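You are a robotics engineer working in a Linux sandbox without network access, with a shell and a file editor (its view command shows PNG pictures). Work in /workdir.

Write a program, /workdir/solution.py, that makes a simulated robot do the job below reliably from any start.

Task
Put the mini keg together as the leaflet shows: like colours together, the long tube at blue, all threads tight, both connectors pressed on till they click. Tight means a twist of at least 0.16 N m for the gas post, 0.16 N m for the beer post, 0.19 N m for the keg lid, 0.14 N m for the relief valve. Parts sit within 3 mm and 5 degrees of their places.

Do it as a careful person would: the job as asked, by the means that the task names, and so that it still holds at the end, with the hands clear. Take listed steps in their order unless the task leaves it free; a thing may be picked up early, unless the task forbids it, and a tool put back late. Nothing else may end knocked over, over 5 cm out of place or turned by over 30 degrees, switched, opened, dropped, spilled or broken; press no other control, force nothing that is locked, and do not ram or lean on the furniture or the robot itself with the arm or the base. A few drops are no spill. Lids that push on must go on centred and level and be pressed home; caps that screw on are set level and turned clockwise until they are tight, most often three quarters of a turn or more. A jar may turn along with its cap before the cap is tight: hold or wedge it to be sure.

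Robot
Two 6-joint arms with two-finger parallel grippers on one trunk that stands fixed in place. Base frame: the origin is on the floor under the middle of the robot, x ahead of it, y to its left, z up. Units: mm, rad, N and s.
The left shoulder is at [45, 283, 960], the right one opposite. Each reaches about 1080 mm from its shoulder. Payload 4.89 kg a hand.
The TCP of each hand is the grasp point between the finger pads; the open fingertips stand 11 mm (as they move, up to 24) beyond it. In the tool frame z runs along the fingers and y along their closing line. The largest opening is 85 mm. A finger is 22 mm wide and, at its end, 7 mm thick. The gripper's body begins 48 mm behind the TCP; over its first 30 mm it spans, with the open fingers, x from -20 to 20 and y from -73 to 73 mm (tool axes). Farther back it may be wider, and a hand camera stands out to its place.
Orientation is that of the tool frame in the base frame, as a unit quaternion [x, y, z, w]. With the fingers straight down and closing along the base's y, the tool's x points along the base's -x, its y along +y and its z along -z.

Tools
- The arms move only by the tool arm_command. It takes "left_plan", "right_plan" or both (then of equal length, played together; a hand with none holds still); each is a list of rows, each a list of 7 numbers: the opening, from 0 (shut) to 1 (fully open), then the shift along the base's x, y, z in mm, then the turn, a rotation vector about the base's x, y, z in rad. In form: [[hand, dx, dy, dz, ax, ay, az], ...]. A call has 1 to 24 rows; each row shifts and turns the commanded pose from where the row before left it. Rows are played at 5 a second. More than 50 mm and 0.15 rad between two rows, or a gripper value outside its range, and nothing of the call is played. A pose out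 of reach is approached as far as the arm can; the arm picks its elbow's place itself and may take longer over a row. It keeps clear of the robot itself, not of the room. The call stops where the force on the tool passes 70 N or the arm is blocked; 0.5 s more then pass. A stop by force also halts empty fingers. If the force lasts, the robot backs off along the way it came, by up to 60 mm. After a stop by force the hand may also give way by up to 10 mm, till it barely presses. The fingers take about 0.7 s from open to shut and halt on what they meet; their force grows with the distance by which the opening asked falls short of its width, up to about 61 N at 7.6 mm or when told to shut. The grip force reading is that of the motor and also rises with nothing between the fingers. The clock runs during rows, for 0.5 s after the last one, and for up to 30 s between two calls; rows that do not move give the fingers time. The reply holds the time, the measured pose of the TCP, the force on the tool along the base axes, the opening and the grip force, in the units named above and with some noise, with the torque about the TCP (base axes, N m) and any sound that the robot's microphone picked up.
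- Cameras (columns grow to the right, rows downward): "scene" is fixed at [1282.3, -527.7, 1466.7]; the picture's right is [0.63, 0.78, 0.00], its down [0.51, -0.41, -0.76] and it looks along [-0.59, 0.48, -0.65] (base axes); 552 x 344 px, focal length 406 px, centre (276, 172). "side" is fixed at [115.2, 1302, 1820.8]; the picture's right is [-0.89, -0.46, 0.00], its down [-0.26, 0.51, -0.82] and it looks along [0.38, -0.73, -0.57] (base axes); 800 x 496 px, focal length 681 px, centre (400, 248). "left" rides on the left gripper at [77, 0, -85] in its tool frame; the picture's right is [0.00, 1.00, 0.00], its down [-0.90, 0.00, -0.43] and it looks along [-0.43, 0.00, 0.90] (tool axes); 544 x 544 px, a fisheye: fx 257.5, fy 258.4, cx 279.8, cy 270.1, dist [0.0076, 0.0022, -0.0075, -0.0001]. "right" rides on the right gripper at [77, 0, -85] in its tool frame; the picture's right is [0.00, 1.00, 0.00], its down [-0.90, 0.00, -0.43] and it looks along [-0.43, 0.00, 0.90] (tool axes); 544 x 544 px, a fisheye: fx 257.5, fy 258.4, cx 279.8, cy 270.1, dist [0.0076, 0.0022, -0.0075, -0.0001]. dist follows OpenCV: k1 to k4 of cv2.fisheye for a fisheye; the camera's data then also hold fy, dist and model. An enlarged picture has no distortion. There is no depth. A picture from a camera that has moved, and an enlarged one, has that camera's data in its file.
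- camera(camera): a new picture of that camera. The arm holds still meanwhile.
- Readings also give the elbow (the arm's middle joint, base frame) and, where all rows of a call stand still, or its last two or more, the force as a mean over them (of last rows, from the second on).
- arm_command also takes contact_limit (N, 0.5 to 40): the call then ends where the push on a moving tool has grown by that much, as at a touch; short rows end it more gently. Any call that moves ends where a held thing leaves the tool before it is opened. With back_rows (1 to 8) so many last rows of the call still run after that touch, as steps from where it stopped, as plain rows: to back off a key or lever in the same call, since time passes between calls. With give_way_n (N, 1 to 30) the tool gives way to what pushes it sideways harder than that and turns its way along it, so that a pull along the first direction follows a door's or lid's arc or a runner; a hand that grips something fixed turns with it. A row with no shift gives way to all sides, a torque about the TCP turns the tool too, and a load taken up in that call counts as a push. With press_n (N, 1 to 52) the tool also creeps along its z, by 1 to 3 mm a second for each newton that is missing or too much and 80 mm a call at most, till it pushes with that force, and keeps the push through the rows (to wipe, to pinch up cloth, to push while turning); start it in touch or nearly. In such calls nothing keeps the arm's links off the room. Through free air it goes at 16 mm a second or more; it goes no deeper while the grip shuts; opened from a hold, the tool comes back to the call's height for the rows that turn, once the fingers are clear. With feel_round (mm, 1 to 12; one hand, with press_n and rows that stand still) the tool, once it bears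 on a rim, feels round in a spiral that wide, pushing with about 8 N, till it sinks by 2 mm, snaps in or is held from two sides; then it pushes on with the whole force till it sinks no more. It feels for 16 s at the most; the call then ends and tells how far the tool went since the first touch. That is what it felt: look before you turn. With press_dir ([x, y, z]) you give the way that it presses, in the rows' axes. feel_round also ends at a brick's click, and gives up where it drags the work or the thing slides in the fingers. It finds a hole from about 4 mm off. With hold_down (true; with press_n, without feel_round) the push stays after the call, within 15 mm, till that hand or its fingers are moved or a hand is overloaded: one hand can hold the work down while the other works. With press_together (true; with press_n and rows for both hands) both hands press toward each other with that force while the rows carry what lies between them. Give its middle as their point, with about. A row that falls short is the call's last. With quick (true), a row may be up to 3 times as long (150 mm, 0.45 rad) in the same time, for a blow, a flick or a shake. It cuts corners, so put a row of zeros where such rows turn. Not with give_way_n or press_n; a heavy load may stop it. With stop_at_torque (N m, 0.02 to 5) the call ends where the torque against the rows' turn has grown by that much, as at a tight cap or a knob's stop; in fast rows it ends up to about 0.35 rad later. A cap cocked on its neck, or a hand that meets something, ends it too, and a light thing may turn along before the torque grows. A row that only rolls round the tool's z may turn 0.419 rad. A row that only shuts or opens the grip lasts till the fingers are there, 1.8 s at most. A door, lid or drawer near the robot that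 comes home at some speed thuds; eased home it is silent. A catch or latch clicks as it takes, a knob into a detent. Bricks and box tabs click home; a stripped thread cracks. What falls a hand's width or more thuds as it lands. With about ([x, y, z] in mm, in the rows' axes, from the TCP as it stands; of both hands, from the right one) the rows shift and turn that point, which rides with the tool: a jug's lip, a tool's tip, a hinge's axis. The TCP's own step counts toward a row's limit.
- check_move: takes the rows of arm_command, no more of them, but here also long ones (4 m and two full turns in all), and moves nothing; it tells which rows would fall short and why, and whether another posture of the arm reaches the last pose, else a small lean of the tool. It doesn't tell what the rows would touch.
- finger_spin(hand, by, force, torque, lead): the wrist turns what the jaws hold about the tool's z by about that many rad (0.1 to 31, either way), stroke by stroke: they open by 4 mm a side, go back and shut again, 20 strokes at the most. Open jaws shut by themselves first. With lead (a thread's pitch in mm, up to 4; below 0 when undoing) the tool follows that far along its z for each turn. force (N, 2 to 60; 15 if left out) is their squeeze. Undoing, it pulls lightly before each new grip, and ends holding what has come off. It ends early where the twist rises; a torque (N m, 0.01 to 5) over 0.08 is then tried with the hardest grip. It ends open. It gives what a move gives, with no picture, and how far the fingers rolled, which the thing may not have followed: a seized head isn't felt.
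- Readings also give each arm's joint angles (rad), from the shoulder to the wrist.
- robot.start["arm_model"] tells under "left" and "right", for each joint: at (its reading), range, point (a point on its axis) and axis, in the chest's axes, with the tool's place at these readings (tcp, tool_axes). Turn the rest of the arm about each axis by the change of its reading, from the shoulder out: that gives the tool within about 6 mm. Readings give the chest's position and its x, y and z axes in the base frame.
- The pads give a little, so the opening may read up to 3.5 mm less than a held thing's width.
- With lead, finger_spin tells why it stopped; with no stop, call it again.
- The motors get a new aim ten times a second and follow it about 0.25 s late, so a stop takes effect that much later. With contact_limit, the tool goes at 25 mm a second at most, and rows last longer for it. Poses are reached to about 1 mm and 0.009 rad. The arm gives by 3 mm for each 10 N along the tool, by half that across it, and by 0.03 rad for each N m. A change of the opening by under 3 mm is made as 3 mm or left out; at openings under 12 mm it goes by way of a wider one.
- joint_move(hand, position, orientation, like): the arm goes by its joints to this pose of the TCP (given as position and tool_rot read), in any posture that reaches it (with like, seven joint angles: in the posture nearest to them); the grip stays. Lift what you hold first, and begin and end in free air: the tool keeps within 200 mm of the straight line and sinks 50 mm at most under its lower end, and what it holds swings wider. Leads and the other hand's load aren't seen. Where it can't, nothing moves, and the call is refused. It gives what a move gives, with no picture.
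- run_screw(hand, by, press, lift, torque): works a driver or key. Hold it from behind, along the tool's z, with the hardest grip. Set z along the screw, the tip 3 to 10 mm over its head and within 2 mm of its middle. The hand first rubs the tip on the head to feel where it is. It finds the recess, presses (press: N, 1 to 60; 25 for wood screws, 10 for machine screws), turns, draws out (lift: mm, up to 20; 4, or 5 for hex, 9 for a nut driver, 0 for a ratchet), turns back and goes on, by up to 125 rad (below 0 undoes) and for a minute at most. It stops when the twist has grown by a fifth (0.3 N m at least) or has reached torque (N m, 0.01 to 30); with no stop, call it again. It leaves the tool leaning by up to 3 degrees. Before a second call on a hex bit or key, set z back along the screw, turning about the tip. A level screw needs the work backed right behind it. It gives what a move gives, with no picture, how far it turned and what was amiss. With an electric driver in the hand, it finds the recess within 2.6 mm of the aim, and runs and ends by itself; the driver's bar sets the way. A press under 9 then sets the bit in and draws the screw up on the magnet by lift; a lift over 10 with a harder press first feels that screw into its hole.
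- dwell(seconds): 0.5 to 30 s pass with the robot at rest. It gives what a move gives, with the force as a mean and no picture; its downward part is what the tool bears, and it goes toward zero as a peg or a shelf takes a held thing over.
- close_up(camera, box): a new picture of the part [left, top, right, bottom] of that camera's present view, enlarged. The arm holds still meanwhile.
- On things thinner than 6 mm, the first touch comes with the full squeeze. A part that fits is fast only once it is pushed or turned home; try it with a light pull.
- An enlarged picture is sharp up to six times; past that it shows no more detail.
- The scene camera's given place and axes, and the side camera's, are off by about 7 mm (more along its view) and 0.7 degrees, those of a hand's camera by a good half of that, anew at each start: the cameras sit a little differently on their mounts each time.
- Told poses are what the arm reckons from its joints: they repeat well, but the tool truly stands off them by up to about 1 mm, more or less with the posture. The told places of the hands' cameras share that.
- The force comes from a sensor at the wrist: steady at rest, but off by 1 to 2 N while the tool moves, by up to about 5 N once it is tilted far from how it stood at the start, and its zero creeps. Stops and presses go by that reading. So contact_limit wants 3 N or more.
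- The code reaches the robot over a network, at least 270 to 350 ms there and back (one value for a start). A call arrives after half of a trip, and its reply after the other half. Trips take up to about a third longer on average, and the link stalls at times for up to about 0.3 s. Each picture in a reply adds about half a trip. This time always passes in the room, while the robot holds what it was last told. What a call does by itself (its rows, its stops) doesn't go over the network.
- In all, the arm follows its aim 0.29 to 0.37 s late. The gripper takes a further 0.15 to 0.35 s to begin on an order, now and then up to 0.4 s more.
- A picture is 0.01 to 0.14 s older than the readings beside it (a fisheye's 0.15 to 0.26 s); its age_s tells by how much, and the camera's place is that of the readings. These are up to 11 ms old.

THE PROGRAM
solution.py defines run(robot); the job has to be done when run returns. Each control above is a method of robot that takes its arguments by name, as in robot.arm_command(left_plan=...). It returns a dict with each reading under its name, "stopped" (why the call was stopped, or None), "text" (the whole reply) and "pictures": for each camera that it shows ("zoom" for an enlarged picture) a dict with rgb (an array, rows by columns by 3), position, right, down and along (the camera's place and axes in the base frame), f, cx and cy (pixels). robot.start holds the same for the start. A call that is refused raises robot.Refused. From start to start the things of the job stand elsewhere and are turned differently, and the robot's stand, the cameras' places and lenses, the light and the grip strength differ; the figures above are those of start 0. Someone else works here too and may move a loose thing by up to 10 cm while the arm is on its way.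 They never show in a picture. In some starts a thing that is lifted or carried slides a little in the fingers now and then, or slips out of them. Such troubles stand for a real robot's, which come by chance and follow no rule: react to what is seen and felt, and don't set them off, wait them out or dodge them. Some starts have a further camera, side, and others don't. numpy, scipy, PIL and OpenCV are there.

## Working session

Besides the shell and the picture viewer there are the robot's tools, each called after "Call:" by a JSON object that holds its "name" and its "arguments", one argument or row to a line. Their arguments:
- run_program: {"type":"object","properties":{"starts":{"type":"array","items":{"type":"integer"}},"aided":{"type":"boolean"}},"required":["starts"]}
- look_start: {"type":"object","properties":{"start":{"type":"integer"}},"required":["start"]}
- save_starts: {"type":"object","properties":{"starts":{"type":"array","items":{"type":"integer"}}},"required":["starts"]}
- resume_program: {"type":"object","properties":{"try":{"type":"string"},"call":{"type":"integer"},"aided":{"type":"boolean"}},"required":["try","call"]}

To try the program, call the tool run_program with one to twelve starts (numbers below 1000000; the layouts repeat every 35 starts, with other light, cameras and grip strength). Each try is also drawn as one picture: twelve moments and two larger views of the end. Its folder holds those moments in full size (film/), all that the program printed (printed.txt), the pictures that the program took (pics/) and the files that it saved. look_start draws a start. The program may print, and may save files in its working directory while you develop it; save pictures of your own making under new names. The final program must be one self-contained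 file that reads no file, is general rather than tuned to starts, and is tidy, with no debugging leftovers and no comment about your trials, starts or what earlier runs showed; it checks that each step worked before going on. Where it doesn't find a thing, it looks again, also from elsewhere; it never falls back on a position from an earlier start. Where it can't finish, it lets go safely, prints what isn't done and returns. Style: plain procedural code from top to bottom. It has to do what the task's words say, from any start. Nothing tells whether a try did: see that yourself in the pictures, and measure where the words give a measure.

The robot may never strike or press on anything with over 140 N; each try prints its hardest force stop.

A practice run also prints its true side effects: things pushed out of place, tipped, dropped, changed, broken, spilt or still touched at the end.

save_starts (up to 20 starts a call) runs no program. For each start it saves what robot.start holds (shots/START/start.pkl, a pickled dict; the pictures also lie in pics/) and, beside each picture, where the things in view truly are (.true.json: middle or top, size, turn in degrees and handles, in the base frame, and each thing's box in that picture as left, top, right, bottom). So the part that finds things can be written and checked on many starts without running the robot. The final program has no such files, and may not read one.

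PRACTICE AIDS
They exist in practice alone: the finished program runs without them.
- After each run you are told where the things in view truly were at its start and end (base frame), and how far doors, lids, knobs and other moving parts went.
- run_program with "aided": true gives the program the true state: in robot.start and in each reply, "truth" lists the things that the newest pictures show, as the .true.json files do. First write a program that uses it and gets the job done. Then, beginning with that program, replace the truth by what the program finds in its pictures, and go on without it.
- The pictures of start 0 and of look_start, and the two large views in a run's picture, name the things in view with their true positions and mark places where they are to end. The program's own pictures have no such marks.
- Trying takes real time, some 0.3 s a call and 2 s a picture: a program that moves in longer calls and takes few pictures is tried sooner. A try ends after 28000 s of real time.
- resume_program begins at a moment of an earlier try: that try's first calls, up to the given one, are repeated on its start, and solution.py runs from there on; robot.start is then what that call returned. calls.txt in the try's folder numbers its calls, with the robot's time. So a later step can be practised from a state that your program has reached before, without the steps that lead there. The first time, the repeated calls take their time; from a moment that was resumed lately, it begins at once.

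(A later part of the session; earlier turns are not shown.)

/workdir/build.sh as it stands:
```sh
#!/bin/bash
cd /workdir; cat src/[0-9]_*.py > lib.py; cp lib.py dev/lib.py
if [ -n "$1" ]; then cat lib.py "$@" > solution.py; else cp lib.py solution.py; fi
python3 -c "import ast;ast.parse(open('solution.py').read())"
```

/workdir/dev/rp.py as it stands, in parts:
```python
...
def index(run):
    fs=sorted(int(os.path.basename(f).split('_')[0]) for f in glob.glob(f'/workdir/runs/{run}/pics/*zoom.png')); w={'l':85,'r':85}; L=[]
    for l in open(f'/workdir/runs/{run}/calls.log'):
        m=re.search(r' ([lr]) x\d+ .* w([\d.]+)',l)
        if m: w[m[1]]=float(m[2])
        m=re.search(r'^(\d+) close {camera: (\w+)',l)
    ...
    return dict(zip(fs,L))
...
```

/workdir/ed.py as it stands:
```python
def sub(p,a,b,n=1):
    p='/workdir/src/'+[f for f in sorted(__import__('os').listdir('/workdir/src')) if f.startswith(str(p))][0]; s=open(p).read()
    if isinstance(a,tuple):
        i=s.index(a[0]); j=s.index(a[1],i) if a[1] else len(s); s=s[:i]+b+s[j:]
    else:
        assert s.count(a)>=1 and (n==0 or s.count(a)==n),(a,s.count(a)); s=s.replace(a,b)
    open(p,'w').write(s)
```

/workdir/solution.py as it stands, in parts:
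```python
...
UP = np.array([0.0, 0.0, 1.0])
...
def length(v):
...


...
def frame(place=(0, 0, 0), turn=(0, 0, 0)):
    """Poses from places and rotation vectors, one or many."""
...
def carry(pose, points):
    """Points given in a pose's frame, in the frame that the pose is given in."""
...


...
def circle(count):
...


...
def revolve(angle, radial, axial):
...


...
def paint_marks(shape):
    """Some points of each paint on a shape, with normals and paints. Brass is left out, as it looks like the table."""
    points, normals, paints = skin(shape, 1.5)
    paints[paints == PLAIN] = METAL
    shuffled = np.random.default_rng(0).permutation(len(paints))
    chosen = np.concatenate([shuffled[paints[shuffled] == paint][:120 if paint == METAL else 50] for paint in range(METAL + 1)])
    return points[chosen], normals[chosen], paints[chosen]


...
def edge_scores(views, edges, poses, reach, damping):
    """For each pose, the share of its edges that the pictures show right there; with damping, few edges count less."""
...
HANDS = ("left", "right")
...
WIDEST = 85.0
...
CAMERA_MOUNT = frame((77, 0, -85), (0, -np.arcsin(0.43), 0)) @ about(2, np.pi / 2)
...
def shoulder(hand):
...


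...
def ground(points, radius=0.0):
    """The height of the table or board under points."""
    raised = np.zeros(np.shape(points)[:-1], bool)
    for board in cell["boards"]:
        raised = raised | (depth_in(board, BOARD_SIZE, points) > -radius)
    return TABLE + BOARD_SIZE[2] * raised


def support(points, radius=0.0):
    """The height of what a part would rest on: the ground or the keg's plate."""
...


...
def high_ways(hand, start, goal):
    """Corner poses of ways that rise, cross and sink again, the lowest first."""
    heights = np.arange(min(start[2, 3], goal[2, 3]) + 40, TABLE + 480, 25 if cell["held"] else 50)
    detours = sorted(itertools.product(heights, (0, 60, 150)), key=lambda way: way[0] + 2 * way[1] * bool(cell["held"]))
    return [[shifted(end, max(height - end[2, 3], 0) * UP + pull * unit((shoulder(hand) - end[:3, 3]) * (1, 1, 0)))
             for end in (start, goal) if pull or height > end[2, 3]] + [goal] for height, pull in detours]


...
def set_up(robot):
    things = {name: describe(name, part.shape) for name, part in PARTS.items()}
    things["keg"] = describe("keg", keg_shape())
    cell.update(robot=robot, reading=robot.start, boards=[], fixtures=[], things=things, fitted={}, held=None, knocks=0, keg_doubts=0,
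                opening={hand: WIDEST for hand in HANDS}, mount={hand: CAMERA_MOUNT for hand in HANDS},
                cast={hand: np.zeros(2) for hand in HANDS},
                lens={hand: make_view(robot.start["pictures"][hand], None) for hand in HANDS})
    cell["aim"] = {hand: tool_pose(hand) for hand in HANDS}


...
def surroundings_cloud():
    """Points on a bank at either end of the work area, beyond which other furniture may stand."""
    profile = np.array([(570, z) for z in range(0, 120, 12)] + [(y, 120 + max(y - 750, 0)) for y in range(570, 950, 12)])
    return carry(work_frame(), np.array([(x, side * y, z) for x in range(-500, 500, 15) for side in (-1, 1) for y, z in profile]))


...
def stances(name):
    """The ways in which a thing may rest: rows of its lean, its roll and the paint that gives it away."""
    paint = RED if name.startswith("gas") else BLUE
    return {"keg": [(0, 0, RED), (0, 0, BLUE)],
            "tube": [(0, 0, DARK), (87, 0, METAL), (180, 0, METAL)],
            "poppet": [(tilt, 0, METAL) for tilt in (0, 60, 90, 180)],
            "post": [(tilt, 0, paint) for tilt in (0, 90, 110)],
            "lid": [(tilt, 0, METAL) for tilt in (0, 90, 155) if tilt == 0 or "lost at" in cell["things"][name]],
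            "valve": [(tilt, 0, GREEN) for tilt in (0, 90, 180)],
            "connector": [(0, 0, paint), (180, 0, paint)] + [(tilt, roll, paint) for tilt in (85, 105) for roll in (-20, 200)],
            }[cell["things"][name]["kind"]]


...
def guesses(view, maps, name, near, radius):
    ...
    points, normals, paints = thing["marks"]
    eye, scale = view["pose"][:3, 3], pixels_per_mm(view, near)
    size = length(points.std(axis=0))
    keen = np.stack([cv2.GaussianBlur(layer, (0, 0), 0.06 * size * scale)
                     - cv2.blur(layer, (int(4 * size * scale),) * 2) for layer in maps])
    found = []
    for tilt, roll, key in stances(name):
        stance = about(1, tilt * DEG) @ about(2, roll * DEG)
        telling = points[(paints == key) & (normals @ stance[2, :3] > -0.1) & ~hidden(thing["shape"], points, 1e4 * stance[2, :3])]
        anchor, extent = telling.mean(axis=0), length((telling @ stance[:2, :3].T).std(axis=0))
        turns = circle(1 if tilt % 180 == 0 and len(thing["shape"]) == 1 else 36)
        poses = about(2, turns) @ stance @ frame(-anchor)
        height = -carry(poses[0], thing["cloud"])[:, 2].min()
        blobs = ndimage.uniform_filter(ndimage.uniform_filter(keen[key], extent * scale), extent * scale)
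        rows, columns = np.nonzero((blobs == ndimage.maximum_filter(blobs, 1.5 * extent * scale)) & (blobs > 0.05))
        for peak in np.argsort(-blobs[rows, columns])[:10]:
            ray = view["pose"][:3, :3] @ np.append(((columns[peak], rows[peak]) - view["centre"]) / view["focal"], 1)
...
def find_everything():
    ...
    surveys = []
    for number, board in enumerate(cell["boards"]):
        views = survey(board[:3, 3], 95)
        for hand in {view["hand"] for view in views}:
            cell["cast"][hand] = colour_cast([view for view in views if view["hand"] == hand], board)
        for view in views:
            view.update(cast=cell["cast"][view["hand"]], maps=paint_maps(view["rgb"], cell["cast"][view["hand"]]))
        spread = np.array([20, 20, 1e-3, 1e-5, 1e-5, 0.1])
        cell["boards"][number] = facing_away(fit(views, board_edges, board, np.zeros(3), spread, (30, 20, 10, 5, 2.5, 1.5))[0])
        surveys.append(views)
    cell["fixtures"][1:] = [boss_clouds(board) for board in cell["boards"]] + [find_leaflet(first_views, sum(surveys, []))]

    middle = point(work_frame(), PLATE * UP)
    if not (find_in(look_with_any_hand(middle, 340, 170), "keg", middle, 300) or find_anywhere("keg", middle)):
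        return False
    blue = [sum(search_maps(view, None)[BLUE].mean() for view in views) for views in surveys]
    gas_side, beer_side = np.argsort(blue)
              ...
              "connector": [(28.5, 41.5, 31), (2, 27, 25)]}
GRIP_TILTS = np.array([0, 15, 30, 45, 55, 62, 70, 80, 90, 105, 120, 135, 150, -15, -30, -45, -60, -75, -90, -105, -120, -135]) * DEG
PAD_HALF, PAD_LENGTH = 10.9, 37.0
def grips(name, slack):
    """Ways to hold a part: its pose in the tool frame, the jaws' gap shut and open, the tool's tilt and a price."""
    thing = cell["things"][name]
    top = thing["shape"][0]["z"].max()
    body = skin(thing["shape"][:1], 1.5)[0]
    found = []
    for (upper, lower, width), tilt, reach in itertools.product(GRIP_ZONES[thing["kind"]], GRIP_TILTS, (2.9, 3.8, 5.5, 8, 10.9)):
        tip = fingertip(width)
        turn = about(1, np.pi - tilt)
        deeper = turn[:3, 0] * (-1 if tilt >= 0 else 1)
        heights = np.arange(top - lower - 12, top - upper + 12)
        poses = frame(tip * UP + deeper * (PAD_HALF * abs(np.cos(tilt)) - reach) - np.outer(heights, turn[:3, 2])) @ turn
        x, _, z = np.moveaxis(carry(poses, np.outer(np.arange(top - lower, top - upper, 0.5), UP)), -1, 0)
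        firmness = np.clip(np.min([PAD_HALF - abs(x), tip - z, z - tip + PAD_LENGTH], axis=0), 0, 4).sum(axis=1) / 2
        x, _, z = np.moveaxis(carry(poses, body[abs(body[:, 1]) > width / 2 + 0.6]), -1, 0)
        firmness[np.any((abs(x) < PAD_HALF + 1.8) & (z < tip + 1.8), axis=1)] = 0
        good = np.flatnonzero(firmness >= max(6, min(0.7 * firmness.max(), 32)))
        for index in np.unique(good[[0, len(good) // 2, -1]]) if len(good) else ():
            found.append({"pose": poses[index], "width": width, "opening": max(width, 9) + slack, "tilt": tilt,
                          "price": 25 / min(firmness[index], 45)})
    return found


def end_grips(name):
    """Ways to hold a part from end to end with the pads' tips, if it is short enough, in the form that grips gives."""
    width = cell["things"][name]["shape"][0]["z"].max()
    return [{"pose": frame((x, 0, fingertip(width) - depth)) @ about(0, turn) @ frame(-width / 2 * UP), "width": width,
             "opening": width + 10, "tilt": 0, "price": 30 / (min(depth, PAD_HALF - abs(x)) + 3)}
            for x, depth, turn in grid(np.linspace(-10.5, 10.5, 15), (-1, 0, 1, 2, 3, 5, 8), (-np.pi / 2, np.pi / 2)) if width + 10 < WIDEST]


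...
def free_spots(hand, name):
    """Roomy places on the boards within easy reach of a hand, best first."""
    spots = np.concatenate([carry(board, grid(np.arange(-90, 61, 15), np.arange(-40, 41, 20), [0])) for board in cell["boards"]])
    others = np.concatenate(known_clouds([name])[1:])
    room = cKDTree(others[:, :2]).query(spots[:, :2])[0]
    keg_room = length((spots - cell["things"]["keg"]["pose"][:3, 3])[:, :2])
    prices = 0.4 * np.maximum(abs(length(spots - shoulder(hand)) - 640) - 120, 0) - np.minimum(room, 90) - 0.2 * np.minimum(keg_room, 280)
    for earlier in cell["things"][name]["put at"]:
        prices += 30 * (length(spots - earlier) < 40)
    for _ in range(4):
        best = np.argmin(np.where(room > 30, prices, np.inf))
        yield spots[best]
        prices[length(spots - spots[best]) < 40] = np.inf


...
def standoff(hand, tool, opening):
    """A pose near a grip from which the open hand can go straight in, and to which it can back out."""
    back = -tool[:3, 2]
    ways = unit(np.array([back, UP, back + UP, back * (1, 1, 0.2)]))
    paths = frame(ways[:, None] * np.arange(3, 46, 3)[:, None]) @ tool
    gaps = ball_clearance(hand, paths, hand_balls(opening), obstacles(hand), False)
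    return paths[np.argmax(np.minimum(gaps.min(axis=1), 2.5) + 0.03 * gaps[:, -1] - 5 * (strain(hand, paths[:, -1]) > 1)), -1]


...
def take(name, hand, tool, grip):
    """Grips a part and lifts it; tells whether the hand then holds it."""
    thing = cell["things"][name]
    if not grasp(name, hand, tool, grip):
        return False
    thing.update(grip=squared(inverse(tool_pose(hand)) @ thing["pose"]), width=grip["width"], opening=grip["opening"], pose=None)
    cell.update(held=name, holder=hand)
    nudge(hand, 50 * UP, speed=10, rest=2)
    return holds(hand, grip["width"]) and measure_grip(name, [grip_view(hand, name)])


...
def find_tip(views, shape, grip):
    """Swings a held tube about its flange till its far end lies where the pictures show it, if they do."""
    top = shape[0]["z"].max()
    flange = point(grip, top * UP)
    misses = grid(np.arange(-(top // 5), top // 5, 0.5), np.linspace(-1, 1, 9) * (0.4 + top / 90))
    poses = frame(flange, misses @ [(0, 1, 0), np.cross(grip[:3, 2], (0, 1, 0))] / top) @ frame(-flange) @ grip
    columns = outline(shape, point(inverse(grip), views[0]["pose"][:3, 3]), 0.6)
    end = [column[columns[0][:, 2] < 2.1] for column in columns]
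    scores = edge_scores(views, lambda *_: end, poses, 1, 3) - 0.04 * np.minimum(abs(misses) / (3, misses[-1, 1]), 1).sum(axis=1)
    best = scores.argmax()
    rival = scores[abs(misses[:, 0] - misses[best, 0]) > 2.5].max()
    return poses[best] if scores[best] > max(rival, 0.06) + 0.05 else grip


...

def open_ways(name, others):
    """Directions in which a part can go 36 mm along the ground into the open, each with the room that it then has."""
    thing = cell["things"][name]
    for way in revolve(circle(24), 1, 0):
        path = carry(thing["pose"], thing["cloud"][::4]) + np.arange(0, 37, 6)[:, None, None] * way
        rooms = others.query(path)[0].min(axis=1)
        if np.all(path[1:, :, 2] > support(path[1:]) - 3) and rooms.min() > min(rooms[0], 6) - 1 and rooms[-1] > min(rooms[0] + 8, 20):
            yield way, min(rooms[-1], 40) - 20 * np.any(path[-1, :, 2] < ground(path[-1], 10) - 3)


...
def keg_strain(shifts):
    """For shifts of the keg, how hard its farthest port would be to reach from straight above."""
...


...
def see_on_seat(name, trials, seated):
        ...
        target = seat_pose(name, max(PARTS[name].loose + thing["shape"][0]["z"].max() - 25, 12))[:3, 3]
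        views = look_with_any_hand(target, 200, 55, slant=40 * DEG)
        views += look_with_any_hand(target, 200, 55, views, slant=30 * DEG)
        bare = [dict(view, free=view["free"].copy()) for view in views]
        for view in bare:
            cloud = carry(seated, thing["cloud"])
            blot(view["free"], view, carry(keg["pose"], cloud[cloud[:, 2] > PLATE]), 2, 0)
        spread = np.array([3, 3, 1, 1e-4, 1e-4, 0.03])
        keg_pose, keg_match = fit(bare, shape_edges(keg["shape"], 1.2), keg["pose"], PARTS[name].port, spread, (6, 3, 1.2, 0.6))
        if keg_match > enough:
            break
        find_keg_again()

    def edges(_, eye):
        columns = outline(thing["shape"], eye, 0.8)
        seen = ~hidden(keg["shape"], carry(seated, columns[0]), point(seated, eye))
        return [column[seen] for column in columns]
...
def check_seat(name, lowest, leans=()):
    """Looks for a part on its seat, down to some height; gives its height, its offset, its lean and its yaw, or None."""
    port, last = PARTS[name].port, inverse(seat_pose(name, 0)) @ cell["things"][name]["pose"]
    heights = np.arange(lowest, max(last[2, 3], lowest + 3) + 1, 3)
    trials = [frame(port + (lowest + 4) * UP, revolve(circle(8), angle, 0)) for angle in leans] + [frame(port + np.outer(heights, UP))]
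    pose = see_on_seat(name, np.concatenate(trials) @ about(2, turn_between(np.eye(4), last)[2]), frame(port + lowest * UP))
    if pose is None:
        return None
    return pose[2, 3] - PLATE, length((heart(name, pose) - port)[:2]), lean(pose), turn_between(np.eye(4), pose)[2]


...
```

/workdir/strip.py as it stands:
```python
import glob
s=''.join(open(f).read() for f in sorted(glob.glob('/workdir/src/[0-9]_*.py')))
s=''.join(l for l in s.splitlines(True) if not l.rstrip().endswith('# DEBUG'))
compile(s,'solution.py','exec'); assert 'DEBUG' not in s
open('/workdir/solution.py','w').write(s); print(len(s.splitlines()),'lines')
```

```bash
cd /workdir; python3 strip.py; cp solution.py /tmp/before.py; python3 - <<'E'
import glob
B={(1,219):(' for paint in range',29),(3,345):(' key=lambda',19),(3,416):(' knocks=0',16),(4,93):(' for side in',41),
(4,142):(' + [(tilt, roll',25),(4,209):(' & ~hidden',25),(4,460):(' carry(work_frame',24),(4,469):(' (30, 20, 10',48),(5,9):(' -15, -30',23),
(5,19):(' (2.9, 3.8',64),(5,41):(' if width + 10',12),(5,117):(' for board in',28),(5,183):(' key=lambda',21),(6,11):(' - 5 * (strain',27),
(6,60):(' opening=grip',17),(6,224):(' open_ways(name',67),(7,152):(' (6, 3, 1.2',35)}
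R={(5,121):'''    prices = 0.4 * np.maximum(abs(length(spots - shoulder(hand)) - 640) - 120, 0)
    prices = prices - np.minimum(room, 90) - 0.2 * np.minimum(keg_room, 280)''',
(6,112):'''    scores = edge_scores(views, lambda *_: end, poses, 1, 3)
    scores = scores - 0.04 * np.minimum(abs(misses) / (3, misses[-1, 1]), 1).sum(axis=1)''',
(6,187):'''        if (np.all(path[1:, :, 2] > support(path[1:]) - 3)
                and rooms.min() > min(rooms[0], 6) - 1 and rooms[-1] > min(rooms[0] + 8, 20)):''',
(6,295):'''    barred = np.maximum(keg_strain(shifts) - 0.7, 0) + (room < 8)
    return shifts, length(shifts) + 2 * np.maximum(60 - room, 0) + 1000 * barred''',
(9,130):'''    trials = [frame(port + (lowest + 4) * UP, revolve(circle(8), angle, 0)) for angle in leans]
    trials.append(frame(port + np.outer(heights, UP)))'''}
for f in sorted(glob.glob('src/[0-9]_*.py')):
    k=int(f[4]); L=open(f).read().split('\n')
    for i,l in enumerate(L):
        if (k,i+1) in B:
            t,n=B[k,i+1]; assert len(l)>125; j=l.index(t); L[i]=l[:j]+'\n'+' '*n+l[j+1:]
        if (k,i+1) in R: assert len(l)>125; L[i]=R[k,i+1]
    open(f,'w').write('\n'.join(L))
E
python3 strip.py; python3 - <<'E'
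import ast,difflib
a,b=[ast.unparse(ast.parse(open(f).read())).split('\n') for f in('/tmp/before.py','/workdir/solution.py')]
print('\n'.join(l for l in difflib.unified_diff(a,b,n=0,lineterm='') if l[0] in '+-'))
E
diff /tmp/before.py solution.py | grep '^>' | cut -c1-130; grep -n "knocks=0" -B2 -A3 solution.py
```

```text
2327 lines
2349 lines
--- 
+++ 
-    prices = 0.4 * np.maximum(abs(length(spots - shoulder(hand)) - 640) - 120, 0) - np.minimum(room, 90) - 0.2 * np.minimum(keg_room, 280)
+    prices = 0.4 * np.maximum(abs(length(spots - shoulder(hand)) - 640) - 120, 0)
+    prices = prices - np.minimum(room, 90) - 0.2 * np.minimum(keg_room, 280)
-    scores = edge_scores(views, lambda *_: end, poses, 1, 3) - 0.04 * np.minimum(abs(misses) / (3, misses[-1, 1]), 1).sum(axis=1)
+    scores = edge_scores(views, lambda *_: end, poses, 1, 3)
+    scores = scores - 0.04 * np.minimum(abs(misses) / (3, misses[-1, 1]), 1).sum(axis=1)
-    return (shifts, length(shifts) + 2 * np.maximum(60 - room, 0) + 1000 * (np.maximum(keg_strain(shifts) - 0.7, 0) + (room < 8)))
+    barred = np.maximum(keg_strain(shifts) - 0.7, 0) + (room < 8)
+    return (shifts, length(shifts) + 2 * np.maximum(60 - room, 0) + 1000 * barred)
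-    trials = [frame(port + (lowest + 4) * UP, revolve(circle(8), angle, 0)) for angle in leans] + [frame(port + np.outer(heights, UP))]
+    trials = [frame(port + (lowest + 4) * UP, revolve(circle(8), angle, 0)) for angle in leans]
+    trials.append(frame(port + np.outer(heights, UP)))
>     chosen = np.concatenate([shuffled[paints[shuffled] == paint][:120 if paint == METAL else 50]
>                              for paint in range(METAL + 1)])
>         best = max((fit(views, pad_edges, pose, middle, 3 * spread, (1, 0.7, 0.7)) for pose in rough),
>                    key=lambda found: found[1])
>     cell.update(robot=robot, reading=robot.start, boards=[], fixtures=[], things=things, fitted={}, held=None,
>                 knocks=0, keg_doubts=0,
>     return carry(work_frame(), np.array([(x, side * y, z) for x in range(-500, 500, 15)
>                                          for side in (-1, 1) for y, z in profile]))
>             "connector": [(0, 0, paint), (180, 0, paint)]
>                          + [(tilt, roll, paint) for tilt in (85, 105) for roll in (-20, 200)],
>         telling = points[(paints == key) & (normals @ stance[2, :3] > -0.1)
>                          & ~hidden(thing["shape"], points, 1e4 * stance[2, :3])]
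>     cell["fixtures"] = [surroundings_cloud(), broad_wall(),
>                         carry(work_frame(), grid(*[np.arange(-200, 201, 20)] * 2, [150]))]
>         cell["boards"][number] = facing_away(fit(views, board_edges, board, np.zeros(3), spread,
>                                                 (30, 20, 10, 5, 2.5, 1.5))[0])
> GRIP_TILTS = np.array([0, 15, 30, 45, 55, 62, 70, 80, 90, 105, 120, 135, 150,
>                        -15, -30, -45, -60, -75, -90, -105, -120, -135]) * DEG
>     for (upper, lower, width), tilt, reach in itertools.product(GRIP_ZONES[thing["kind"]], GRIP_TILTS,
>                                                                 (2.9, 3.8, 5.5, 8, 10.9)):
>             for x, depth, turn in grid(np.linspace(-10.5, 10.5, 15), (-1, 0, 1, 2, 3, 5, 8), (-np.pi / 2, np.pi / 2))
>             if width + 10 < WIDEST]
>     spots = np.concatenate([carry(board, grid(np.arange(-90, 61, 15), np.arange(-40, 41, 20), [0]))
>                             for board in cell["boards"]])
>     prices = 0.4 * np.maximum(abs(length(spots - shoulder(hand)) - 640) - 120, 0)
>     prices = prices - np.minimum(room, 90) - 0.2 * np.minimum(keg_room, 280)
>     options = sorted(picks(hand, "lid", lid["pose"], lid["grips"]),
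>                      key=lambda option: option[0] + 8 * abs(option[2]["tilt"] - 0.3))
>     return paths[np.argmax(np.minimum(gaps.min(axis=1), 2.5) + 0.03 * gaps[:, -1]
>                            - 5 * (strain(hand, paths[:, -1]) > 1)), -1]
>     thing.update(grip=squared(inverse(tool_pose(hand)) @ thing["pose"]), width=grip["width"],
>                  opening=grip["opening"], pose=None)
>     scores = edge_scores(views, lambda *_: end, poses, 1, 3)
>     scores = scores - 0.04 * np.minimum(abs(misses) / (3, misses[-1, 1]), 1).sum(axis=1)
>         if (np.all(path[1:, :, 2] > support(path[1:]) - 3)
>                 and rooms.min() > min(rooms[0], 6) - 1 and rooms[-1] > min(rooms[0] + 8, 20)):
>         for (price, tool, grip), (way, room) in itertools.product(picks(hand, name, thing["pose"], end_grips(name))[:12],
>                                                                    open_ways(name, others)):
>     barred = np.maximum(keg_strain(shifts) - 0.7, 0) + (room < 8)
>     return shifts, length(shifts) + 2 * np.maximum(60 - room, 0) + 1000 * barred
>         keg_pose, keg_match = fit(bare, shape_edges(keg["shape"], 1.2), keg["pose"], PARTS[name].port, spread,
>                                    (6, 3, 1.2, 0.6))
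>     trials = [frame(port + (lowest + 4) * UP, revolve(circle(8), angle, 0)) for angle in leans]
>     trials.append(frame(port + np.outer(heights, UP)))
836-    things["keg"] = describe("keg", keg_shape())
837-    cell.update(robot=robot, reading=robot.start, boards=[], fixtures=[], things=things, fitted={}, held=None,
838:                knocks=0, keg_doubts=0,
839-                opening={hand: WIDEST for hand in HANDS}, mount={hand: CAMERA_MOUNT for hand in HANDS},
840-                cast={hand: np.zeros(2) for hand in HANDS},
841-                lens={hand: make_view(robot.start["pictures"][hand], None) for hand in HANDS})
```

```bash
cd /workdir; python3 - <<'E'
from ed import sub
sub(3,'''                knocks=0, keg_doubts=0,
                opening={hand: WIDEST for hand in HANDS}, mount={hand: CAMERA_MOUNT for hand in HANDS},
                cast={hand: np.zeros(2) for hand in HANDS},
''','''                knocks=0, keg_doubts=0, opening={hand: WIDEST for hand in HANDS},
                mount={hand: CAMERA_MOUNT for hand in HANDS}, cast={hand: np.zeros(2) for hand in HANDS},
''')
sub(4,'\n'+' '*48+'(30, 20, 10','\n'+' '*49+'(30, 20, 10')
sub(6,'\n'+' '*67+'open_ways(name','\n'+' '*66+'open_ways(name')
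sub(7,'\n'+' '*35+'(6, 3, 1.2','\n'+' '*34+'(6, 3, 1.2')
E
./build.sh exp/common.py; cp solution.py dev/sol_045.py; export OMP_NUM_THREADS=1 OPENBLAS_NUM_THREADS=1; timeout 550 python3 dev/fake.py 024_start23/cell0085.pkl 2>&1 | tail -3
```

```text
  on seat beer connector 0.35 [0. 0. 0.] 0.35 [-0.  0. 24.] 0.2 -0.0
The keg is put together.
sim time 679.7000000000018
```

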